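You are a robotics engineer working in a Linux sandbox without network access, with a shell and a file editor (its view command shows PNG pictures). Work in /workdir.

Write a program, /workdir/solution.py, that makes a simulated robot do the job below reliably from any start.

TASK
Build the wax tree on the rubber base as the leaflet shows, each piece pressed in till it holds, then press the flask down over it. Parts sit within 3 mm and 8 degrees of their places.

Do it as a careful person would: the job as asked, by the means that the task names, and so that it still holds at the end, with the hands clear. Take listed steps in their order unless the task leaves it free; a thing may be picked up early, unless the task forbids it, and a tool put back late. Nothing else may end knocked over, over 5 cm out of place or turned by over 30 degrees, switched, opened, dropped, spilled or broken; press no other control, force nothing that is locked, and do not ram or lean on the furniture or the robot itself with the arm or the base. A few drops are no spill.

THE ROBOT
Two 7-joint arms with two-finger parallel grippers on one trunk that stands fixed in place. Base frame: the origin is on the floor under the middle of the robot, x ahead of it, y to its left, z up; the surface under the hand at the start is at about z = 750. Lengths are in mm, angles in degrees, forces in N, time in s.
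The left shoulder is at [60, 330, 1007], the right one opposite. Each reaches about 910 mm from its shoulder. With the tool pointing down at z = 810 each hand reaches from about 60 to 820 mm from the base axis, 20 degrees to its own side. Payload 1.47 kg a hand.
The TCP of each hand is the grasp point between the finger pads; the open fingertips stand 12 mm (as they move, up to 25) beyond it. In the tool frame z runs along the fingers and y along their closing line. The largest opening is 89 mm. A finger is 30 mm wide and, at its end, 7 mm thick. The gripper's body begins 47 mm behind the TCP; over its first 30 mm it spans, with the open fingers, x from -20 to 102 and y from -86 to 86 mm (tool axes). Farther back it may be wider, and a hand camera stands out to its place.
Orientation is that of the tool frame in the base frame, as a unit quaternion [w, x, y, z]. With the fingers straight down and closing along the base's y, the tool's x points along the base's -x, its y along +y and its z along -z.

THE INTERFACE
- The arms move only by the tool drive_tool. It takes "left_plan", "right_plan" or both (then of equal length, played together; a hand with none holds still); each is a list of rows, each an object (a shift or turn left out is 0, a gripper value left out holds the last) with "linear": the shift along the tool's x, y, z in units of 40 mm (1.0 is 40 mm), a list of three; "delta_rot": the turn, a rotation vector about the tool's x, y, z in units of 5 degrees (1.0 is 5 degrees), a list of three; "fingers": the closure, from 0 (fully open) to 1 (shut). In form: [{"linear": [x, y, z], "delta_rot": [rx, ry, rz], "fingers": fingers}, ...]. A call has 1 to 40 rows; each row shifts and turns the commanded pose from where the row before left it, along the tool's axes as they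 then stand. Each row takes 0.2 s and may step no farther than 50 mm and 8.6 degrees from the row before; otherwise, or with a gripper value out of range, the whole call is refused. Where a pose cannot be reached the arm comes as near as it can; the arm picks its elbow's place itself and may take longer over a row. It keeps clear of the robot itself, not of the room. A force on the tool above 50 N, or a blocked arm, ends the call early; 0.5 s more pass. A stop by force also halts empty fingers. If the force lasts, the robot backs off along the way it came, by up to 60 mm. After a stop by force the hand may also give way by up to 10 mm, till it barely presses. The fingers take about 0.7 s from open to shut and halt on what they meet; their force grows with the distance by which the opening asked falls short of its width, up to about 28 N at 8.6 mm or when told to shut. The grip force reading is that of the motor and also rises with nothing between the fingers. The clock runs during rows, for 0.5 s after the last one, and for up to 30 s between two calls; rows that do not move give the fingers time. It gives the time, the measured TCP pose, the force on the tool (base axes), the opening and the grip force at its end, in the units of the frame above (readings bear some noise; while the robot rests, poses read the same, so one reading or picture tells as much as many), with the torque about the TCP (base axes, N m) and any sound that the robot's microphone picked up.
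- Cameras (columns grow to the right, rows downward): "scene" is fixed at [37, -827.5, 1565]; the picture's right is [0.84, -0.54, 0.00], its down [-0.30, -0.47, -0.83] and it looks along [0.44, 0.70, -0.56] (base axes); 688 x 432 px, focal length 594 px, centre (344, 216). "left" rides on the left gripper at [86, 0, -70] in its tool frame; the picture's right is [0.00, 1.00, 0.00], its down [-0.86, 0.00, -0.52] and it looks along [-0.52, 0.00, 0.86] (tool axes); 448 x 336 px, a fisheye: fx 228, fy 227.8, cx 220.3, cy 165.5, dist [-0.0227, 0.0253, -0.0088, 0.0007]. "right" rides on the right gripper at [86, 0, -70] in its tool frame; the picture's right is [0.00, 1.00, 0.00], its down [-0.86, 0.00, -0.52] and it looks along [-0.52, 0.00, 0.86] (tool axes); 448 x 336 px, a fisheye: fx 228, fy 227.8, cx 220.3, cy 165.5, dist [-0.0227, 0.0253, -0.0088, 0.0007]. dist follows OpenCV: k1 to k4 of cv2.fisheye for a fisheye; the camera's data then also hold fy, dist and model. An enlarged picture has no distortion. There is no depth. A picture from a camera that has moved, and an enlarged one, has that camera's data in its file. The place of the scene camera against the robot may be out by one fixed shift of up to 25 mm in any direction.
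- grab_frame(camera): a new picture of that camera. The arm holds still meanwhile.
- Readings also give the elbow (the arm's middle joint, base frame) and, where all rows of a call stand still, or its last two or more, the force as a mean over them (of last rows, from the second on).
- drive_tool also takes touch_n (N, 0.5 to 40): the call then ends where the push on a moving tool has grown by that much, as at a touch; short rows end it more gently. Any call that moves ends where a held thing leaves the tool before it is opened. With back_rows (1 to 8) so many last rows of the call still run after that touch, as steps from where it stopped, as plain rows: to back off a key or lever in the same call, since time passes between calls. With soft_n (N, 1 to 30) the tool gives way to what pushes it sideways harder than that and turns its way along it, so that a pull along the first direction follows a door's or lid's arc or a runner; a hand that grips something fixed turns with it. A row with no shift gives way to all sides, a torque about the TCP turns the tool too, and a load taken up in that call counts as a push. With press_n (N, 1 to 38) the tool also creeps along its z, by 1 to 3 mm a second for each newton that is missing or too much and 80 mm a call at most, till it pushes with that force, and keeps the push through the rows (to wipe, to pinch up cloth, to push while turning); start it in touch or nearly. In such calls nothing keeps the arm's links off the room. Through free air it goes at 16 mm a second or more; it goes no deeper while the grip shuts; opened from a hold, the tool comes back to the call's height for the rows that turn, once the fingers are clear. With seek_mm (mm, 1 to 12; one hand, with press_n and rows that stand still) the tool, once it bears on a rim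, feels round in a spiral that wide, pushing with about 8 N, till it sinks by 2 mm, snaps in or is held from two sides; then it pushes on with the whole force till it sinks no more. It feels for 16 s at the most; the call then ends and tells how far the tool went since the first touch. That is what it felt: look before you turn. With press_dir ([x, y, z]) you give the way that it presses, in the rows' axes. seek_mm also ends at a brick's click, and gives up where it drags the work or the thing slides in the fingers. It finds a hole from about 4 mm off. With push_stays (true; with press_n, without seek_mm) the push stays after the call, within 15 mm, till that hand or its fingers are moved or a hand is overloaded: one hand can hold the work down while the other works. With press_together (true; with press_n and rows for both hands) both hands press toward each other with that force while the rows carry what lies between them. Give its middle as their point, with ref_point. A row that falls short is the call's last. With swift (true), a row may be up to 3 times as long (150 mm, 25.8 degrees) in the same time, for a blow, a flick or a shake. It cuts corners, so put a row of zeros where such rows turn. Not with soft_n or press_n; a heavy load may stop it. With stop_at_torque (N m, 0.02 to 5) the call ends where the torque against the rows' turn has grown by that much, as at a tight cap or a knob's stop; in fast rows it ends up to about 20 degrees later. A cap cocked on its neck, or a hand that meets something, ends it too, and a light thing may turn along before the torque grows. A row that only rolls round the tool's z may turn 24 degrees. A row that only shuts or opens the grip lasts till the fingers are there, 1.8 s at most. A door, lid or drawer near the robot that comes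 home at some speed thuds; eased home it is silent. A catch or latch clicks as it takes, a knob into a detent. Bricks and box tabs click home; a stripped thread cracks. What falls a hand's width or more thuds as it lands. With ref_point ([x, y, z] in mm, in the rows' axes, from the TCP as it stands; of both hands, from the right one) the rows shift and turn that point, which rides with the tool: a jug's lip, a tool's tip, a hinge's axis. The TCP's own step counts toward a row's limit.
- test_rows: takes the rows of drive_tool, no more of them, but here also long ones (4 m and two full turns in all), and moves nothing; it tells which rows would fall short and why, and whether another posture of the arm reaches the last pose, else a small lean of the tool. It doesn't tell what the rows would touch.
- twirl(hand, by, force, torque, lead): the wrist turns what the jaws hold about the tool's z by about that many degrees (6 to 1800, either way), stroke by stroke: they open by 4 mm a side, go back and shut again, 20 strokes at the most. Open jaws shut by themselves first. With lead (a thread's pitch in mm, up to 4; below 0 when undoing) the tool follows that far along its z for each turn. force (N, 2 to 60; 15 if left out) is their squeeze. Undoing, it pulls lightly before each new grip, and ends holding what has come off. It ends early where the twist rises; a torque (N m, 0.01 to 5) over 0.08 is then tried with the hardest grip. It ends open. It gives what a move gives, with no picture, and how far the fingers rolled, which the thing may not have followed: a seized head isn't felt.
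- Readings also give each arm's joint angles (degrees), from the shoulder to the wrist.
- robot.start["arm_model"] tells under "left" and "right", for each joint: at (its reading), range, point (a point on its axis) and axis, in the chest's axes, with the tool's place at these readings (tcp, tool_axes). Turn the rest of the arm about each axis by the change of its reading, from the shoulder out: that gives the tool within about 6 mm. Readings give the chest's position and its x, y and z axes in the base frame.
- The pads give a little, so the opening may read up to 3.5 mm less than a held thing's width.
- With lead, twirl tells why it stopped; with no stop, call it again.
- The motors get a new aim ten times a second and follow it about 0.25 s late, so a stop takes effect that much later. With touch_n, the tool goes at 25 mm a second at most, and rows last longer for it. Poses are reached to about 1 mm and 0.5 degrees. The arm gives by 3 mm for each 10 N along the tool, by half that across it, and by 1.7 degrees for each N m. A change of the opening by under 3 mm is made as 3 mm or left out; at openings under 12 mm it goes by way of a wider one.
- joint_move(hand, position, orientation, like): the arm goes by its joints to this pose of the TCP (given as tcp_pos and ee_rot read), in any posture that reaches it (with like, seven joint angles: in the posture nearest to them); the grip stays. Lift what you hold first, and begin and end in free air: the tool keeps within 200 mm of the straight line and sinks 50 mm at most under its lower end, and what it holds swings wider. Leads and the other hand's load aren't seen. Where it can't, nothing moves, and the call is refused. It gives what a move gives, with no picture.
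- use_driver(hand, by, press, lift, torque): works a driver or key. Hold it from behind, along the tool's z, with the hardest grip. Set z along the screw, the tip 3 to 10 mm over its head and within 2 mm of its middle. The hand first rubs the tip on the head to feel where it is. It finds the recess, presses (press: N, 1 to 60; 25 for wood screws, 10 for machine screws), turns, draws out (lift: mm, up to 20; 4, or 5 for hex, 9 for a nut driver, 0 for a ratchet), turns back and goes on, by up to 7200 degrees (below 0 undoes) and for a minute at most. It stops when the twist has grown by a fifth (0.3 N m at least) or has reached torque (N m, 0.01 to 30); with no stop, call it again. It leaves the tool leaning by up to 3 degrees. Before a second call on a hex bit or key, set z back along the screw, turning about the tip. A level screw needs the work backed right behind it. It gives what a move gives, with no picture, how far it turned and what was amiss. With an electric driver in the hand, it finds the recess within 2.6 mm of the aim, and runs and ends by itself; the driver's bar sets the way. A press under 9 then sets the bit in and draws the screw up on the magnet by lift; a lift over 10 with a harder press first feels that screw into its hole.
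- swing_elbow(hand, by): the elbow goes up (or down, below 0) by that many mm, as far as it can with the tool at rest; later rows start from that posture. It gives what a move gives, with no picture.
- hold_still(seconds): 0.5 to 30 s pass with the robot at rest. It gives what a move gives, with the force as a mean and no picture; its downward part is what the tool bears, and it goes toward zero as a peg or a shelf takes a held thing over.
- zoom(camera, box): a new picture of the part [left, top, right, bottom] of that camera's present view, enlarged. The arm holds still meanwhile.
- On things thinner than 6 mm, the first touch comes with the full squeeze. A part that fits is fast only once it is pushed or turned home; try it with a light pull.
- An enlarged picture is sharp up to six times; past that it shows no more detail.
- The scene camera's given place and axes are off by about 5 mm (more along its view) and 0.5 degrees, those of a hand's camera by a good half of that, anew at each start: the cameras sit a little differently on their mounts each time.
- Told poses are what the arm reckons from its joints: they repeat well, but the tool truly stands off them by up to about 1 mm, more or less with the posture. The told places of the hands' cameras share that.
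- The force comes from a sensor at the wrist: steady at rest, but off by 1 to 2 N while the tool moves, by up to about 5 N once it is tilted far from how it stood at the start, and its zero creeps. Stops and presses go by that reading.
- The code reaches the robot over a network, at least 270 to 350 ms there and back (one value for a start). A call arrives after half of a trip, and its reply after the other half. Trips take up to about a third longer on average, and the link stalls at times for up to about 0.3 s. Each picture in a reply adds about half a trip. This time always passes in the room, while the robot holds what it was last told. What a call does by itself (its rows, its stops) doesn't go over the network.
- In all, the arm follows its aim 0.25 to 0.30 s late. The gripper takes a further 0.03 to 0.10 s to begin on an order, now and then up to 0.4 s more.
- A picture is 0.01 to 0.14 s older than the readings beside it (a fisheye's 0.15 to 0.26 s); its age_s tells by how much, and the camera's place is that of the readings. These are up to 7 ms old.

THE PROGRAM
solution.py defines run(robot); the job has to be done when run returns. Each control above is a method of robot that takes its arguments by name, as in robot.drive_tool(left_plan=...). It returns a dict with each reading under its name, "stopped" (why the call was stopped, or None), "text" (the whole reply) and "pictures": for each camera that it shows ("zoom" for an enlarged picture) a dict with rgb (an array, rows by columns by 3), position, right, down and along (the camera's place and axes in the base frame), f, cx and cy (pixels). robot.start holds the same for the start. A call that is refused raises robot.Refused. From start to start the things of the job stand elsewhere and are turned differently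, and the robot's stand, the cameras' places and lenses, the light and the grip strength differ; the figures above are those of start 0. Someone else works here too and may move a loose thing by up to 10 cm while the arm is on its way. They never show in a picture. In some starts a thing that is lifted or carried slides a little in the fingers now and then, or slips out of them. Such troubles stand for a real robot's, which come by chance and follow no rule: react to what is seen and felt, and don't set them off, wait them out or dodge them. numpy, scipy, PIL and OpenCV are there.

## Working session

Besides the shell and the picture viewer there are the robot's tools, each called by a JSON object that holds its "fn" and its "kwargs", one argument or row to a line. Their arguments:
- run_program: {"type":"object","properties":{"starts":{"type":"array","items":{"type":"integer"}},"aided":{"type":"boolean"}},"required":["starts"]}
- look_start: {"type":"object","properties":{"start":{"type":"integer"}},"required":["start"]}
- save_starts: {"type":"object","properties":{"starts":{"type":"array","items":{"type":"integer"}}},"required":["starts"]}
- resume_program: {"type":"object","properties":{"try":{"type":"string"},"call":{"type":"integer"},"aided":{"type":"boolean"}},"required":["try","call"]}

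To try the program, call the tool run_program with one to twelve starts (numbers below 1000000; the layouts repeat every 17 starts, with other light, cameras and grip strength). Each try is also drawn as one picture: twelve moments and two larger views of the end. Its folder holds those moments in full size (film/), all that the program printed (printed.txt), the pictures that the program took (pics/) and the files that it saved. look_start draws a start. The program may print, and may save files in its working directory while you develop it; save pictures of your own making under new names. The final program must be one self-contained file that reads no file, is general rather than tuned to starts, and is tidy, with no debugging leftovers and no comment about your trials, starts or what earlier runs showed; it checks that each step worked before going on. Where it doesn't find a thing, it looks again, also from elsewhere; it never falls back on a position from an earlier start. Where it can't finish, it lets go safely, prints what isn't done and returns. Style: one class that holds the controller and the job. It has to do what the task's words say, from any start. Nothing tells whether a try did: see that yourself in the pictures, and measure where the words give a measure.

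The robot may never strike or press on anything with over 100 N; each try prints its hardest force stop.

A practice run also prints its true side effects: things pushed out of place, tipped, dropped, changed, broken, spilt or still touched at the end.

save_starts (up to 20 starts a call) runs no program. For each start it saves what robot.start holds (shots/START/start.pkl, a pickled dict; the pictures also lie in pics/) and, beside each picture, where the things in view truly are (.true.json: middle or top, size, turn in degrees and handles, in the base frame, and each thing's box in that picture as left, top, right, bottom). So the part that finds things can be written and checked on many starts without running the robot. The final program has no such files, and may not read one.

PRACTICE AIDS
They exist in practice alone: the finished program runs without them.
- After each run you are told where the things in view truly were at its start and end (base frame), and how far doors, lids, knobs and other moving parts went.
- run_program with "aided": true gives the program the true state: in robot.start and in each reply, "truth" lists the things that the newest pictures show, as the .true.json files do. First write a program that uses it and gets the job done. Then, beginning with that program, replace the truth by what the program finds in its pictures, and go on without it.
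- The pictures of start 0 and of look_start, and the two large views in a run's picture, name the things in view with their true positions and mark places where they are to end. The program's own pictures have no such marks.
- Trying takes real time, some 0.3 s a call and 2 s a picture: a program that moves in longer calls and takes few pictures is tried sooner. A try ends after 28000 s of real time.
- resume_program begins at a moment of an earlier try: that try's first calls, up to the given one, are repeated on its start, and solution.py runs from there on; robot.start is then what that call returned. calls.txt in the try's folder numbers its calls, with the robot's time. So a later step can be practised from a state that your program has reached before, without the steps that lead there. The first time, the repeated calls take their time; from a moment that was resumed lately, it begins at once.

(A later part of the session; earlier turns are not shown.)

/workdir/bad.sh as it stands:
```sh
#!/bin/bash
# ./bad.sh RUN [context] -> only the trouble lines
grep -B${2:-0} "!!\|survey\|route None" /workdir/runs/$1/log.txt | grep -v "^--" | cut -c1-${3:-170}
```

{"fn": "run_program", "kwargs": {
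  "starts": [63,64,65,66,67,68,69,70,71,72,73,74]
}}

```text
start 63: the program ran to its end; ended at 2027 s after 898 calls; force stops 0; side effects: none; picture: runs/055_start63/film.png
truly, at the start (base frame, mm): rubber sprue base middle [623.0, 89.0, 762.0], turned -28.0 degrees; wax stem middle [492.0, 370.0, 756.0], turned -167.0 degrees; red wax tier middle [581.0, 210.0, 786.0], turned -160.0 degrees; wax band middle [435.0, -26.0, 772.0], turned -90.0 degrees; wax band middle [475.0, -74.0, 772.0], turned -90.0 degrees; wax band middle [515.0, -26.0, 772.0], turned -90.0 degrees; wax band middle [555.0, -74.0, 772.0], turned -90.0 degrees; wax band middle [595.0, -26.0, 772.0], turned -90.0 degrees; yellow wax tier middle [383.0, 338.0, 773.0], turned -109.0 degrees; wax signet middle [465.0, 106.0, 753.0], turned 44.0 degrees; wax signet middle [381.0, 172.0, 753.0], turned 12.0 degrees; wax signet middle [491.0, 51.0, 753.0], turned 96.0 degrees; wax signet middle [471.0, -147.0, 753.0], turned -94.0 degrees; wax signet middle [390.0, 60.0, 753.0], turned -93.0 degrees; wax dome middle [395.0, 120.0, 754.0], turned 176.0 degrees; perforated flask middle [659.0, -226.0, 794.0], turned -128.0 degrees
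truly, at the end (base frame, mm): rubber sprue base middle [621.0, 80.0, 762.0], turned -39.0 degrees; wax stem middle [512.0, 161.0, 770.0], turned 155.0 degrees; red wax tier middle [620.0, 180.0, 778.0], turned -128.0 degrees; wax band middle [435.0, -26.0, 772.0], turned -90.0 degrees; wax band middle [475.0, -74.0, 772.0], turned -90.0 degrees; wax band middle [515.0, -26.0, 772.0], turned -90.0 degrees; wax band middle [555.0, -74.0, 772.0], turned -90.0 degrees; wax band middle [595.0, -26.0, 772.0], turned -90.0 degrees; yellow wax tier middle [383.0, 338.0, 773.0], turned -109.0 degrees; wax signet middle [465.0, 106.0, 753.0], turned 44.0 degrees; wax signet middle [381.0, 172.0, 753.0], turned 12.0 degrees; wax signet middle [491.0, 51.0, 753.0], turned 96.0 degrees; wax signet middle [471.0, -147.0, 753.0], turned -94.0 degrees; wax signet middle [390.0, 60.0, 753.0], turned -93.0 degrees; wax dome middle [395.0, 120.0, 754.0], turned 176.0 degrees; perforated flask middle [659.0, -226.0, 794.0], turned -128.0 degrees

start 64: the program ran to its end; ended at 1739 s after 897 calls; force stops 0; side effects: none; picture: runs/055_start64/film.png
truly, at the start (base frame, mm): rubber sprue base middle [655.0, 221.0, 762.0], turned 94.0 degrees; wax stem middle [684.0, 131.0, 756.0], turned 131.0 degrees; red wax tier middle [624.0, 387.0, 792.0], turned -10.0 degrees; wax band middle [535.0, 74.0, 772.0], turned -90.0 degrees; wax band middle [575.0, 26.0, 772.0], turned -90.0 degrees; wax band middle [615.0, 74.0, 772.0], turned -90.0 degrees; wax band middle [655.0, 26.0, 772.0], turned -90.0 degrees; wax band middle [695.0, 74.0, 772.0], turned -90.0 degrees; yellow wax tier middle [739.0, 353.0, 780.0], turned 55.0 degrees; wax signet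 middle [556.0, 175.0, 753.0], turned 124.0 degrees; wax signet middle [702.0, -142.0, 753.0], turned 1.0 degrees; wax signet middle [702.0, -47.0, 753.0], turned 170.0 degrees; wax signet middle [748.0, 201.0, 753.0], turned 84.0 degrees; wax signet middle [469.0, 117.0, 753.0], turned 120.0 degrees; wax dome middle [501.0, 233.0, 754.0], turned 6.0 degrees; perforated flask middle [545.0, -95.0, 794.0], turned 33.0 degrees
truly, at the end (base frame, mm): rubber sprue base middle [659.0, 222.0, 762.0], turned 93.0 degrees; wax stem middle [659.0, 222.0, 778.0], turned 93.0 degrees; red wax tier middle [660.0, 224.0, 816.0], turned -12.0 degrees; wax band middle [686.0, 224.0, 811.0], turned 96.0 degrees; wax band middle [665.0, 248.0, 811.0], turned 97.0 degrees; wax band middle [670.0, 197.0, 811.0], turned -87.0 degrees; wax band middle [636.0, 235.0, 811.0], turned 97.0 degrees; wax band middle [639.0, 204.0, 811.0], turned -88.0 degrees; yellow wax tier middle [657.0, 223.0, 857.0], turned 59.0 degrees; wax signet middle [665.0, 248.0, 859.0], turned 98.0 degrees; wax signet middle [639.0, 204.0, 859.0], turned 95.0 degrees; wax signet middle [670.0, 197.0, 859.0], turned 95.0 degrees; wax signet middle [636.0, 236.0, 859.0], turned 96.0 degrees; wax signet middle [686.0, 224.0, 859.0], turned -83.0 degrees; wax dome middle [659.0, 222.0, 890.0], turned 95.0 degrees; perforated flask middle [659.0, 222.0, 833.0], turned -174.0 degrees
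The tree is built and the flask is pressed down over it.

start 65: the program ran to its end; ended at 1771 s after 900 calls; force stops 0; side effects: none; picture: runs/055_start65/film.png
truly, at the start (base frame, mm): rubber sprue base middle [648.0, 147.0, 762.0], turned -90.0 degrees; wax stem middle [734.0, 234.0, 756.0], turned 75.0 degrees; red wax tier middle [631.0, 419.0, 785.0], turned -75.0 degrees; wax band middle [480.0, 53.0, 772.0], turned -91.0 degrees; wax band middle [519.0, 4.0, 772.0], turned -91.0 degrees; wax band middle [560.0, 51.0, 772.0], turned -91.0 degrees; wax band middle [599.0, 3.0, 772.0], turned -91.0 degrees; wax band middle [640.0, 50.0, 772.0], turned -91.0 degrees; yellow wax tier middle [479.0, 178.0, 773.0], turned 131.0 degrees; wax signet middle [407.0, 14.0, 753.0], turned 65.0 degrees; wax signet middle [399.0, 137.0, 753.0], turned 81.0 degrees; wax signet middle [708.0, -105.0, 753.0], turned 169.0 degrees; wax signet middle [552.0, -95.0, 755.0], turned 140.0 degrees; wax signet middle [646.0, -76.0, 753.0], turned 57.0 degrees; wax dome middle [683.0, 286.0, 754.0], turned -65.0 degrees; perforated flask middle [503.0, -168.0, 794.0], turned 141.0 degrees
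truly, at the end (base frame, mm): rubber sprue base middle [649.0, 146.0, 762.0], turned -86.0 degrees; wax stem middle [649.0, 146.0, 778.0], turned 103.0 degrees; red wax tier middle [651.0, 146.0, 816.0], turned -86.0 degrees; wax band middle [676.0, 147.0, 811.0], turned -86.0 degrees; wax band middle [659.0, 121.0, 811.0], turned 95.0 degrees; wax band middle [655.0, 172.0, 811.0], turned 97.0 degrees; wax band middle [626.0, 160.0, 811.0], turned 94.0 degrees; wax band middle [628.0, 128.0, 811.0], turned -89.0 degrees; yellow wax tier middle [647.0, 144.0, 857.0], turned 130.0 degrees; wax signet middle [655.0, 172.0, 859.0], turned 95.0 degrees; wax signet middle [676.0, 147.0, 859.0], turned -86.0 degrees; wax signet middle [628.0, 128.0, 859.0], turned 90.0 degrees; wax signet middle [659.0, 121.0, 859.0], turned 95.0 degrees; wax signet middle [626.0, 160.0, 859.0], turned 94.0 degrees; wax dome middle [649.0, 146.0, 890.0], turned 94.0 degrees; perforated flask middle [649.0, 146.0, 833.0], turned -66.0 degrees
The tree is built and the flask is pressed down over it.

start 66: the program ran to its end; ended at 1944 s after 993 calls; force stops 0; side effects: none; picture: runs/055_start66/film.png
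truly, at the start (base frame, mm): rubber sprue base middle [377.0, 83.0, 762.0], turned -158.0 degrees; wax stem middle [662.0, 105.0, 756.0], turned 82.0 degrees; red wax tier middle [504.0, 150.0, 778.0], turned -93.0 degrees; wax band middle [353.0, -25.0, 772.0], turned -90.0 degrees; wax band middle [393.0, -73.0, 772.0], turned -90.0 degrees; wax band middle [433.0, -25.0, 772.0], turned -90.0 degrees; wax band middle [473.0, -73.0, 772.0], turned -90.0 degrees; wax band middle [513.0, -25.0, 772.0], turned -90.0 degrees; yellow wax tier middle [310.0, 267.0, 773.0], turned -31.0 degrees; wax signet middle [376.0, -188.0, 753.0], turned 30.0 degrees; wax signet middle [514.0, 64.0, 753.0], turned -56.0 degrees; wax signet middle [461.0, -178.0, 753.0], turned 86.0 degrees; wax signet middle [640.0, -19.0, 753.0], turned -141.0 degrees; wax signet middle [603.0, 178.0, 753.0], turned 108.0 degrees; wax dome middle [642.0, 245.0, 754.0], turned 89.0 degrees; perforated flask middle [605.0, -233.0, 794.0], turned 24.0 degrees
truly, at the end (base frame, mm): 
The tree is built and the flask is pressed down over it.

start 67: the program ran to its end; ended at 1674 s after 848 calls; force stops 0; side effects: none; picture: runs/055_start67/film.png
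truly, at the start (base frame, mm): rubber sprue base middle [602.0, 124.0, 762.0], turned -171.0 degrees; wax stem middle [417.0, 192.0, 756.0], turned 114.0 degrees; red wax tier middle [555.0, 377.0, 784.0], turned 114.0 degrees; wax band middle [485.0, -26.0, 772.0], turned -90.0 degrees; wax band middle [525.0, -74.0, 772.0], turned -90.0 degrees; wax band middle [565.0, -26.0, 772.0], turned -90.0 degrees; wax band middle [605.0, -74.0, 772.0], turned -90.0 degrees; wax band middle [645.0, -26.0, 772.0], turned -90.0 degrees; yellow wax tier middle [594.0, 230.0, 781.0], turned -168.0 degrees; wax signet middle [450.0, -141.0, 753.0], turned 166.0 degrees; wax signet middle [423.0, 101.0, 753.0], turned 4.0 degrees; wax signet middle [420.0, 0.0, 753.0], turned -20.0 degrees; wax signet middle [494.0, 81.0, 753.0], turned -21.0 degrees; wax signet middle [478.0, 204.0, 753.0], turned 92.0 degrees; wax dome middle [573.0, -137.0, 754.0], turned -165.0 degrees; perforated flask middle [694.0, -229.0, 794.0], turned 30.0 degrees
truly, at the end (base frame, mm): rubber sprue base middle [606.0, 125.0, 762.0], turned -172.0 degrees; wax stem middle [606.0, 125.0, 778.0], turned 70.0 degrees; red wax tier middle [604.0, 126.0, 816.0], turned 60.0 degrees; wax band middle [612.0, 151.0, 811.0], turned 97.0 degrees; wax band middle [617.0, 100.0, 811.0], turned 92.0 degrees; wax band middle [633.0, 127.0, 811.0], turned -83.0 degrees; wax band middle [586.0, 107.0, 811.0], turned -87.0 degrees; wax band middle [583.0, 138.0, 811.0], turned 96.0 degrees; yellow wax tier middle [607.0, 122.0, 857.0], turned -156.0 degrees; wax signet middle [586.0, 107.0, 859.0], turned 93.0 degrees; wax signet middle [612.0, 151.0, 859.0], turned 95.0 degrees; wax signet middle [583.0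, 138.0, 859.0], turned 96.0 degrees; wax signet middle [633.0, 127.0, 859.0], turned -85.0 degrees; wax signet middle [617.0, 100.0, 859.0], turned 96.0 degrees; wax dome middle [606.0, 125.0, 890.0], turned 94.0 degrees; perforated flask middle [606.0, 125.0, 833.0], turned 129.0 degrees
The tree is built and the flask is pressed down over it.

start 68: the program ran to its end; ended at 1769 s after 883 calls; force stops 0; side effects: none; picture: runs/055_start68/film.png
truly, at the start (base frame, mm): rubber sprue base middle [449.0, 167.0, 762.0], turned -129.0 degrees; wax stem middle [558.0, 143.0, 756.0], turned -123.0 degrees; red wax tier middle [628.0, 395.0, 792.0], turned -129.0 degrees; wax band middle [435.0, 24.0, 772.0], turned -90.0 degrees; wax band middle [475.0, -24.0, 772.0], turned -90.0 degrees; wax band middle [515.0, 24.0, 772.0], turned -90.0 degrees; wax band middle [555.0, -24.0, 772.0], turned -90.0 degrees; wax band middle [595.0, 24.0, 772.0], turned -90.0 degrees; yellow wax tier middle [668.0, 202.0, 773.0], turned -43.0 degrees; wax signet middle [691.0, 111.0, 753.0], turned -30.0 degrees; wax signet middle [378.0, 341.0, 753.0], turned 105.0 degrees; wax signet middle [695.0, 44.0, 753.0], turned 95.0 degrees; wax signet middle [397.0, -51.0, 753.0], turned -148.0 degrees; wax signet middle [577.0, 215.0, 753.0], turned 152.0 degrees; wax dome middle [511.0, -55.0, 754.0], turned -112.0 degrees; perforated flask middle [614.0, -151.0, 794.0], turned 53.0 degrees
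truly, at the end (base frame, mm): rubber sprue base middle [454.0, 166.0, 762.0], turned -130.0 degrees; wax stem middle [454.0, 166.0, 778.0], turned -71.0 degrees; red wax tier middle [457.0, 166.0, 816.0], turned -91.0 degrees; wax band middle [463.0, 191.0, 811.0], turned -88.0 degrees; wax band middle [433.0, 182.0, 811.0], turned 89.0 degrees; wax band middle [481.0, 165.0, 811.0], turned -91.0 degrees; wax band middle [432.0, 150.0, 811.0], turned 87.0 degrees; wax band middle [462.0, 140.0, 811.0], turned 86.0 degrees; yellow wax tier middle [455.0, 168.0, 857.0], turned -15.0 degrees; wax signet middle [464.0, 140.0, 859.0], turned 93.0 degrees; wax signet middle [433.0, 148.0, 859.0], turned 92.0 degrees; wax signet middle [431.0, 180.0, 859.0], turned 94.0 degrees; wax signet middle [461.0, 192.0, 859.0], turned 94.0 degrees; wax signet middle [481.0, 167.0, 859.0], turned -86.0 degrees; wax dome middle [454.0, 166.0, 890.0], turned 94.0 degrees; perforated flask middle [454.0, 166.0, 833.0], turned 179.0 degrees
The tree is built and the flask is pressed down over it.

start 69: the program ran to its end; ended at 2173 s after 1055 calls; force stops 0; side effects: none; picture: runs/055_start69/film.png
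truly, at the start (base frame, mm): rubber sprue base middle [613.0, 169.0, 762.0], turned -175.0 degrees; wax stem middle [457.0, 143.0, 756.0], turned 16.0 degrees; red wax tier middle [544.0, 441.0, 785.0], turned -12.0 degrees; wax band middle [485.0, 24.0, 772.0], turned -90.0 degrees; wax band middle [525.0, -24.0, 772.0], turned -90.0 degrees; wax band middle [565.0, 24.0, 772.0], turned -90.0 degrees; wax band middle [605.0, -24.0, 772.0], turned -90.0 degrees; wax band middle [645.0, 24.0, 772.0], turned -90.0 degrees; yellow wax tier middle [691.0, 422.0, 773.0], turned -85.0 degrees; wax signet middle [542.0, -68.0, 753.0], turned 125.0 degrees; wax signet middle [420.0, 0.0, 753.0], turned 148.0 degrees; wax signet middle [622.0, 81.0, 753.0], turned -172.0 degrees; wax signet middle [501.0, -143.0, 753.0], turned -3.0 degrees; wax signet middle [595.0, -178.0, 753.0], turned 14.0 degrees; wax dome middle [510.0, 146.0, 754.0], turned -5.0 degrees; perforated flask middle [674.0, -183.0, 794.0], turned -179.0 degrees
truly, at the end (base frame, mm): rubber sprue base middle [621.0, 166.0, 762.0], turned -176.0 degrees; wax stem middle [621.0, 166.0, 778.0], turned -159.0 degrees; red wax tier middle [622.0, 168.0, 816.0], turned -20.0 degrees; wax band middle [648.0, 165.0, 811.0], turned -92.0 degrees; wax band middle [628.0, 140.0, 811.0], turned -94.0 degrees; wax band middle [631.0, 191.0, 811.0], turned -91.0 degrees; wax band middle [600.0, 183.0, 811.0], turned -91.0 degrees; wax band middle [599.0, 151.0, 811.0], turned -93.0 degrees; yellow wax tier middle [624.0, 166.0, 857.0], turned -92.0 degrees; wax signet middle [631.0, 191.0, 859.0], turned 89.0 degrees; wax signet middle [648.0, 165.0, 859.0], turned -92.0 degrees; wax signet middle [599.0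, 151.0, 859.0], turned 86.0 degrees; wax signet middle [628.0, 140.0, 859.0], turned 86.0 degrees; wax signet middle [600.0, 183.0, 859.0], turned 88.0 degrees; wax dome middle [621.0, 166.0, 890.0], turned 87.0 degrees; perforated flask middle [621.0, 166.0, 833.0], turned 178.0 degrees
The tree is built and the flask is pressed down over it.

start 70: the program ran to its end; ended at 4708 s after 2207 calls; force stops 0; side effects: none; picture: runs/055_start70/film.png
truly, at the start (base frame, mm): rubber sprue base middle [749.0, 255.0, 762.0], turned 171.0 degrees; wax stem middle [608.0, 224.0, 756.0], turned -63.0 degrees; red wax tier middle [565.0, 505.0, 778.0], turned -116.0 degrees; wax band middle [535.0, 124.0, 772.0], turned -90.0 degrees; wax band middle [575.0, 76.0, 772.0], turned -90.0 degrees; wax band middle [615.0, 124.0, 772.0], turned -90.0 degrees; wax band middle [655.0, 76.0, 772.0], turned -90.0 degrees; wax band middle [695.0, 124.0, 772.0], turned -90.0 degrees; yellow wax tier middle [621.0, 399.0, 787.0], turned 151.0 degrees; wax signet middle [613.0, -10.0, 753.0], turned -133.0 degrees; wax signet middle [538.0, 268.0, 753.0], turned 53.0 degrees; wax signet middle [486.0, 72.0, 753.0], turned 125.0 degrees; wax signet middle [493.0, -12.0, 753.0], turned -159.0 degrees; wax signet middle [563.0, 200.0, 753.0], turned 164.0 degrees; wax dome middle [552.0, -29.0, 754.0], turned 12.0 degrees; perforated flask middle [819.0, -90.0, 794.0], turned -133.0 degrees
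truly, at the end (base frame, mm): rubber sprue base middle [750.0, 258.0, 762.0], turned 173.0 degrees; wax stem middle [750.0, 258.0, 778.0], turned 116.0 degrees; red wax tier middle [752.0, 256.0, 816.0], turned -133.0 degrees; wax band middle [774.0, 271.0, 811.0], turned -60.0 degrees; wax band middle [745.0, 284.0, 811.0], turned 123.0 degrees; wax band middle [770.0, 239.0, 811.0], turned 119.0 degrees; wax band middle [723.0, 261.0, 811.0], turned 121.0 degrees; wax band middle [739.0, 233.0, 811.0], turned 116.0 degrees; yellow wax tier middle [752.0, 255.0, 857.0], turned -132.0 degrees; wax signet middle [739.0, 233.0, 859.0], turned -61.0 degrees; wax signet middle [724.0, 260.0, 859.0], turned 120.0 degrees; wax signet middle [774.0, 271.0, 859.0], turned -59.0 degrees; wax signet middle [746.0, 281.0, 861.0], turned -168.0 degrees; wax signet middle [770.0, 239.0, 859.0], turned 119.0 degrees; wax dome middle [750.0, 257.0, 890.0], turned 119.0 degrees; perforated flask middle [751.0, 251.0, 842.0], turned -35.0 degrees
Not done; still to be put in: flask

start 71: the program ran to its end; ended at 3359 s after 1552 calls; force stops 0; side effects: none; picture: runs/055_start71/film.png
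truly, at the start (base frame, mm): rubber sprue base middle [655.0, 166.0, 762.0], turned -7.0 degrees; wax stem middle [627.0, 263.0, 756.0], turned -87.0 degrees; red wax tier middle [456.0, 454.0, 778.0], turned -132.0 degrees; wax band middle [435.0, 74.0, 772.0], turned -90.0 degrees; wax band middle [475.0, 26.0, 772.0], turned -90.0 degrees; wax band middle [515.0, 74.0, 772.0], turned -90.0 degrees; wax band middle [555.0, 26.0, 772.0], turned -90.0 degrees; wax band middle [595.0, 74.0, 772.0], turned -90.0 degrees; yellow wax tier middle [475.0, 275.0, 773.0], turned -91.0 degrees; wax signet middle [380.0, -58.0, 753.0], turned 74.0 degrees; wax signet middle [699.0, -199.0, 753.0], turned 83.0 degrees; wax signet middle [384.0, 187.0, 753.0], turned -139.0 degrees; wax signet middle [515.0, -27.0, 753.0], turned 111.0 degrees; wax signet middle [672.0, 0.0, 753.0], turned -35.0 degrees; wax dome middle [694.0, 316.0, 754.0], turned 32.0 degrees; perforated flask middle [633.0, -89.0, 794.0], turned 146.0 degrees
truly, at the end (base frame, mm): rubber sprue base middle [661.0, 170.0, 762.0], turned -2.0 degrees; wax stem middle [661.0, 170.0, 778.0], turned 79.0 degrees; red wax tier middle [663.0, 168.0, 816.0], turned -139.0 degrees; wax band middle [659.0, 197.0, 811.0], turned 114.0 degrees; wax band middle [635.0, 176.0, 811.0], turned 113.0 degrees; wax band middle [686.0, 180.0, 811.0], turned 111.0 degrees; wax band middle [679.0, 149.0, 811.0], turned -68.0 degrees; wax band middle [647.0, 147.0, 811.0], turned 111.0 degrees; yellow wax tier middle [663.0, 171.0, 857.0], turned -67.0 degrees; wax signet middle [679.0, 149.0, 859.0], turned 113.0 degrees; wax signet middle [635.0, 176.0, 859.0], turned 113.0 degrees; wax signet middle [659.0, 197.0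, 859.0], turned -66.0 degrees; wax signet middle [686.0, 180.0, 859.0], turned -68.0 degrees; wax signet middle [647.0, 147.0, 859.0], turned 111.0 degrees; wax dome middle [661.0, 170.0, 890.0], turned -67.0 degrees; perforated flask middle [661.0, 170.0, 833.0], turned -68.0 degrees
The tree is built and the flask is pressed down over it.

start 72: the program ran to its end; ended at 2126 s after 1070 calls; force stops 0; side effects: none; picture: runs/055_start72/film.png
truly, at the start (base frame, mm): rubber sprue base middle [628.0, 33.0, 762.0], turned -95.0 degrees; wax stem middle [429.0, 141.0, 756.0], turned -71.0 degrees; red wax tier middle [415.0, 214.0, 778.0], turned 101.0 degrees; wax band middle [488.0, -70.0, 772.0], turned -95.0 degrees; wax band middle [523.0, -122.0, 772.0], turned -95.0 degrees; wax band middle [568.0, -77.0, 772.0], turned -95.0 degrees; wax band middle [603.0, -129.0, 772.0], turned -95.0 degrees; wax band middle [647.0, -85.0, 772.0], turned -95.0 degrees; yellow wax tier middle [659.0, 360.0, 778.0], turned 12.0 degrees; wax signet middle [432.0, 62.0, 753.0], turned -54.0 degrees; wax signet middle [517.0, 113.0, 753.0], turned 95.0 degrees; wax signet middle [537.0, 11.0, 753.0], turned -30.0 degrees; wax signet middle [461.0, -268.0, 753.0], turned -35.0 degrees; wax signet middle [736.0, 98.0, 753.0], turned 84.0 degrees; wax dome middle [473.0, -196.0, 754.0], turned 137.0 degrees; perforated flask middle [650.0, -258.0, 794.0], turned -138.0 degrees
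truly, at the end (base frame, mm): rubber sprue base middle [629.0, 34.0, 762.0], turned -103.0 degrees; wax stem middle [629.0, 34.0, 778.0], turned 54.0 degrees; red wax tier middle [627.0, 36.0, 816.0], turned 37.0 degrees; wax band middle [654.0, 26.0, 811.0], turned -105.0 degrees; wax band middle [629.0, 7.0, 811.0], turned -108.0 degrees; wax band middle [644.0, 56.0, 811.0], turned -104.0 degrees; wax band middle [603.0, 25.0, 811.0], turned 73.0 degrees; wax band middle [612.0, 55.0, 811.0], turned -102.0 degrees; yellow wax tier middle [626.0, 33.0, 857.0], turned 109.0 degrees; wax signet middle [644.0, 56.0, 859.0], turned 75.0 degrees; wax signet middle [654.0, 26.0, 859.0], turned -107.0 degrees; wax signet middle [629.0, 7.0, 859.0], turned 71.0 degrees; wax signet middle [603.0, 25.0, 859.0], turned 72.0 degrees; wax signet middle [612.0, 55.0, 859.0], turned 75.0 degrees; wax dome middle [629.0, 34.0, 890.0], turned 74.0 degrees; perforated flask middle [629.0, 34.0, 833.0], turned -78.0 degrees
The tree is built and the flask is pressed down over it.

start 73: the program ran to its end; ended at 1846 s after 912 calls; force stops 0; side effects: none; picture: runs/055_start73/film.png
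truly, at the start (base frame, mm): rubber sprue base middle [688.0, 179.0, 762.0], turned -13.0 degrees; wax stem middle [570.0, 157.0, 756.0], turned -30.0 degrees; red wax tier middle [750.0, 386.0, 784.0], turned 158.0 degrees; wax band middle [485.0, 24.0, 772.0], turned -90.0 degrees; wax band middle [525.0, -24.0, 772.0], turned -90.0 degrees; wax band middle [565.0, 24.0, 772.0], turned -90.0 degrees; wax band middle [605.0, -24.0, 772.0], turned -90.0 degrees; wax band middle [645.0, 24.0, 772.0], turned -90.0 degrees; yellow wax tier middle [477.0, 169.0, 773.0], turned 70.0 degrees; wax signet middle [691.0, -189.0, 753.0], turned 60.0 degrees; wax signet middle [445.0, -105.0, 753.0], turned 2.0 degrees; wax signet middle [563.0, 228.0, 753.0], turned 152.0 degrees; wax signet middle [715.0, 67.0, 753.0], turned -72.0 degrees; wax signet middle [563.0, 100.0, 753.0], turned 72.0 degrees; wax dome middle [480.0, 82.0, 754.0], turned 12.0 degrees; perforated flask middle [560.0, -142.0, 794.0], turned -167.0 degrees
truly, at the end (base frame, mm): 
The tree is built and the flask is pressed down over it.

start 74: the program ran to its end; ended at 2025 s after 1023 calls; force stops 0; side effects: none; picture: runs/055_start74/film.png
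truly, at the start (base frame, mm): rubber sprue base middle [587.0, 128.0, 762.0], turned -172.0 degrees; wax stem middle [546.0, -152.0, 756.0], turned -39.0 degrees; red wax tier middle [613.0, 344.0, 792.0], turned 167.0 degrees; wax band middle [535.0, -26.0, 772.0], turned -90.0 degrees; wax band middle [575.0, -74.0, 772.0], turned -90.0 degrees; wax band middle [615.0, -26.0, 772.0], turned -90.0 degrees; wax band middle [655.0, -74.0, 772.0], turned -90.0 degrees; wax band middle [695.0, -26.0, 772.0], turned -90.0 degrees; yellow wax tier middle [485.0, 265.0, 773.0], turned -92.0 degrees; wax signet middle [558.0, -297.0, 753.0], turned 48.0 degrees; wax signet middle [483.0, 157.0, 753.0], turned 177.0 degrees; wax signet middle [756.0, 111.0, 753.0], turned 62.0 degrees; wax signet middle [705.0, 46.0, 753.0], turned 33.0 degrees; wax signet middle [583.0, 35.0, 753.0], turned 118.0 degrees; wax dome middle [702.0, 125.0, 754.0], turned -1.0 degrees; perforated flask middle [714.0, -164.0, 794.0], turned -98.0 degrees
truly, at the end (base frame, mm): rubber sprue base middle [592.0, 127.0, 762.0], turned -172.0 degrees; wax stem middle [592.0, 127.0, 778.0], turned 65.0 degrees; red wax tier middle [590.0, 126.0, 816.0], turned 126.0 degrees; wax band middle [619.0, 127.0, 811.0], turned 91.0 degrees; wax band middle [570.0, 111.0, 811.0], turned -92.0 degrees; wax band middle [600.0, 153.0, 811.0], turned 93.0 degrees; wax band middle [570.0, 143.0, 811.0], turned -89.0 degrees; wax band middle [600.0, 101.0, 811.0], turned 89.0 degrees; yellow wax tier middle [595.0, 127.0, 857.0], turned -90.0 degrees; wax signet middle [570.0, 111.0, 859.0], turned 88.0 degrees; wax signet middle [619.0, 127.0, 859.0], turned -91.0 degrees; wax signet middle [570.0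, 143.0, 859.0], turned 91.0 degrees; wax signet middle [600.0, 101.0, 859.0], turned 89.0 degrees; wax signet middle [600.0, 153.0, 859.0], turned 91.0 degrees; wax dome middle [592.0, 127.0, 890.0], turned 92.0 degrees; perforated flask middle [592.0, 127.0, 833.0], turned -154.0 degrees
The tree is built and the flask is pressed down over it.
```

```bash
cd /workdir; ./bad.sh 055_start63 2 200 | head -150
```

```text
[106 230] survey None missing 1 wall 538 front 660 (386s)
[122 292]   fit sight_thing | m0.94 n116 s106 5.6 -8.4 6.3 0.2 1.0 -0.3
[124 296]   fit sight_thing | m0.47 n102 s21 -0.0 0.1 0.5 -0.2 0.6 1.0
[124 296]  pick !! False l [501.8 370.9 792. ] o19.7 F[-1.1  1.2  0.6] (9s)
[124 296] move !! False l [501.8 370.9 792. ] o19.7 F[-1.1  1.2  0.6] (9s)
[135 321]   fit sight_thing | m1.00 n107 s107 1.0 3.8 7.2 -0.4 1.1 0.8
[137 324]   fit sight_thing | m0.07 n96 s-38 0.0 -0.1 0.1 0.0 -0.1 -0.2
[137 324]  pick !! False l [513.  375.6 791.8] o19.9 F[-1.2  1.2  0.7] (7s)
[137 324] move !! False l [513.  375.6 791.8] o19.9 F[-1.2  1.2  0.7] (7s)
[137 324] recover None l [513.  375.6 791.8] o19.9 F[-1.2  1.2  0.7] (0s)
[166 372] survey None missing 0 wall 538 front 660 (74s)
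[216 506]   watch None parked eye [-295.5 -654.2  317.7] (0s)
[217 506]   fit sight_up | m0.12 n147 s-46 -1.2 -0.2 -0.0 0.0 0.0 -0.1 | m0.48 n48 s10 0.5 0.0 0.3 0.0 -0.1 -0.3
[217 506]  insert !! False l [607.4  80.1 824.9] o12.7 F[ 0.6  0.5 -0.1] (8s)
[248 563]   fit sight_up | m0.84 n123 s93 0.3 0.2 0.1 -0.0 0.0 0.1 | m0.66 n62 s30 -0.3 0.1 -0.9 0.2 -5.0 -0.5
[248 563]   GRIP True m0.66 [-1.   0.2 -2.8  0.  -4.4 -0.4]
[248 563]   sits !! False l [604.6  69.8 796.2] o12.7 F[ 1.2  1.1 -0.8] tip[-1.9 -2.7 16.1] (0s)
[248 563]  insert !! False l [604.6  69.8 796.2] o12.7 F[ 1.2  1.1 -0.8] (19s)
[265 593] route  stem home 1 grasps left z[-0.  0. -1.] take[ 23  37   0  90   0  51 -95] put[ 23  37   0  90   0  51 -95] (2s)
[272 612]   fit sight_thing | m0.41 n301 s32 3.6 7.5 0.1 0.0 0.0 -0.2 | m0.10 n68 s-24 0.3 0.4 0.0 -0.7 0.0 -0.0
[272 612]  pick !! False l [620.5  83.6 851.4] o22.8 F[-0.3  0.6  0.3] (5s)
[272 612] move !! False l [620.5  83.6 851.4] o22.8 F[-0.3  0.6  0.3] (5s)
[282 628]   fit sight_thing | m0.28 n355 s-28 -1.8 1.5 -0.1 0.0 -0.0 0.2 | m0.23 n61 s-10 -3.8 0.0 -0.0 -0.3 -3.3 0.4
[288 638]   fit sight_thing | m0.91 n336 s291 0.1 -3.9 -0.2 -0.0 -0.0 0.3 | m0.31 n62 s-2 -2.0 -2.9 -0.1 3.3 -2.1 -0.1
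[288 638]  still_seated !! False  (11s)
[288 638] locate None  (11s)
[316 681] survey None missing 0 wall 538 front 657 (115s)
[316 681] === part 1 stem
[320 715] locate None  (31s)
[349 768] survey None missing 0 wall 538 front 660 (143s)
[374 859]  search_tree True  (7s)
[374 859] tip_out None  (31s)
[405 909] survey None missing 0 wall 538 front 660 (137s)
[405 909] === part 1 stem
[410 945] locate None  (15s)
[439 995] survey None missing 0 wall 538 front 657 (137s)
[439 995] === part 1 stem
[443 1031] locate None  (17s)
[508 1173] survey None missing 0 wall 538 front 656 (283s)
[542 1298]  search_tree True  (4s)
[542 1298] tip_out None  (56s)
[545 1307]  !! REFUSED joint_move it found no way there; nothing moved
[572 1349] survey None missing 0 wall 538 front 657 (71s)
[625 1485]   fit sight_thing | m0.41 n316 s37 -2.1 2.2 0.2 0.0 0.0 -0.0 | m0.49 n67 s16 -2.9 0.0 0.1 0.7 -2.8 0.5
[627 1489]   fit sight_thing | m0.36 n273 s9 -0.0 0.9 0.2 0.0 0.0 0.1 | m0.47 n68 s14 -1.0 -1.0 0.1 0.8 -1.1 -0.5
[627 1489]  pick !! False l [619.   83.1 821.2] o23.3 F[-0.2  0.5  0.2] (10s)
[627 1489] move !! False l [619.   83.1 821.2] o23.3 F[-0.2  0.5  0.2] (10s)
[638 1507] route  stem home 1 grasps right z[ 0. -0. -1.] take[36 56  0 57  0 65 53] put[36 56  0 57  0 65 54] (2s)
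[646 1527]   fit sight_thing | m0.22 n322 s-53 0.1 -0.5 -0.0 0.0 -0.0 -0.2 | m0.58 n67 s25 1.4 -2.7 -0.1 2.4 2.1 0.3
[646 1527]  pick !! False r [617.   84.1 850.8] o26.9 F[-0.3 -1.6  0.3] (6s)
[646 1527] move !! False r [617.   84.1 850.8] o26.9 F[-0.3 -1.6  0.3] (6s)
[646 1527] recover None r [617.   84.1 850.8] o26.9 F[-0.3 -1.6  0.3] (0s)
[675 1573] survey None missing 0 wall 538 front 657 (52s)
[690 1632]   fit sight_thing | m0.44 n322 s54 1.3 2.4 0.4 0.0 0.0 0.0 | m0.45 n66 s12 2.0 0.4 -0.1 0.8 1.5 0.4
[692 1636]   fit sight_thing | m0.39 n276 s26 0.5 1.3 0.1 -0.0 0.0 0.1 | m0.46 n69 s14 0.7 -1.0 0.0 1.2 0.6 -1.1
[692 1636]  pick !! False l [616.5  80.5 821.5] o22.8 F[-0.1  0.7  0.4] (6s)
[692 1636] move !! False l [616.5  80.5 821.5] o22.8 F[-0.1  0.7  0.4] (6s)
[737 1719]   lower True r [617.7  75.1 819.5] o12.7 F[-0.5 -1.5  1.2] tip[-4.8 -4.6 23. ] (1s)
[739 1719]   fit sight_up | m0.83 n543 s406 0.1 -0.1 -0.7 -0.0 -0.0 0.0 | m0.65 n171 s81 -1.0 0.1 0.8 -0.2 0.6 0.3
[739 1719]   sits !! False r [617.6  75.1 819.7] o12.7 F[-0.5 -1.5  1.2] tip[-4.6 -3.9 23.1] (0s)
[739 1719]  insert !! False r [617.6  75.1 819.7] o12.7 F[-0.5 -1.5  1.2] (20s)
[767 1770]   lower True r [617.1  75.7 819.7] o12.7 F[-0.3 -1.8  1.2] tip[-4.8 -3.3 23.2] (1s)
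[769 1770]   fit sight_up | m0.81 n529 s428 -0.1 0.2 -0.8 -0.0 0.0 -0.1 | m0.64 n172 s79 -1.0 0.1 0.9 -0.1 0.7 0.0
[769 1770]   sits !! False r [617.   75.6 819.8] o12.7 F[-0.3 -1.8  1.2] tip[-4.5 -3.1 23.1] (0s)
[769 1770]  insert !! False r [617.   75.6 819.8] o12.7 F[-0.3 -1.8  1.2] (24s)
[791 1815]   lower True r [617.1  75.1 819.8] o12.7 F[-0.5 -1.8  1.4] tip[-5.3 -4.  23.3] (2s)
[793 1815]   fit sight_up | m0.57 n534 s291 -0.3 0.1 -0.2 -0.0 0.0 -0.1 | m0.68 n170 s89 -0.2 0.0 -0.0 -0.0 -0.7 0.1
[793 1815]   sits !! False r [617.   75.2 819.6] o12.7 F[-0.5 -1.8  1.4] tip[-4.9 -3.7 22.9] (0s)
[793 1815]  insert !! False r [617.   75.2 819.6] o12.7 F[-0.5 -1.8  1.4] (21s)
[818 1862]   lower True r [617.9  75.4 819.6] o12.7 F[-0.2 -1.9  1.2] tip[-5.  -4.5 23.1] (1s)
[820 1862]   fit sight_up | m0.58 n534 s298 -0.1 -0.0 -0.1 -0.0 0.0 0.0 | m0.74 n167 s102 -0.5 0.0 0.2 -0.2 -0.0 0.3
[820 1862]   sits !! False r [617.8  75.4 819.5] o12.7 F[-0.2 -1.9  1.2] tip[-4.9 -4.1 22.9] (0s)
[820 1862]  insert !! False r [617.8  75.4 819.5] o12.7 F[-0.2 -1.9  1.2] (21s)
[822 1866]   fit examine | m0.81 n113 s82 0.3 0.0 -0.1 0.3 0.0 -0.3
[822 1866]  lift True r [617.6  75.1 844.5] o12.7 F[-0.6 -1.8  0.5] (2s)
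[822 1866] move !! False r [617.6  75.1 844.5] o12.7 F[-0.6 -1.8  0.5] (115s)
[834 1896]  set_down True r [510.6 161.1 826. ] o16.8 F[-0.6 -1.8  0.5] (11s)
[834 1896] recover None r [510.6 161.1 826. ] o16.8 F[-0.6 -1.8  0.5] (15s)
[863 1942] survey None missing 0 wall 538 front 660 (47s)
[863 1942] === part 1 stem
[868 1977] locate None  (13s)
[897 2026] survey None missing 0 wall 538 front 660 (50s)
[897 2026] !! ERROR snags
```

```bash
cd /workdir; wc -l src/*; ls runs | tail -15
```

```text
    80 src/a_geo.py
    95 src/b_shapes.py
   210 src/c_vision.py
   241 src/c_vision2.py
   180 src/d_arm.py
   151 src/d_grasp.py
   181 src/e1_control.py
   176 src/e2_map.py
   233 src/e3_plan.py
   314 src/e4_handle.py
   140 src/e5_job.py
  2001 total
054_start5
054_start7
054_start8
055_start63
055_start64
055_start65
055_start66
055_start67
055_start68
055_start69
055_start70
055_start71
055_start72
055_start73
055_start74
```

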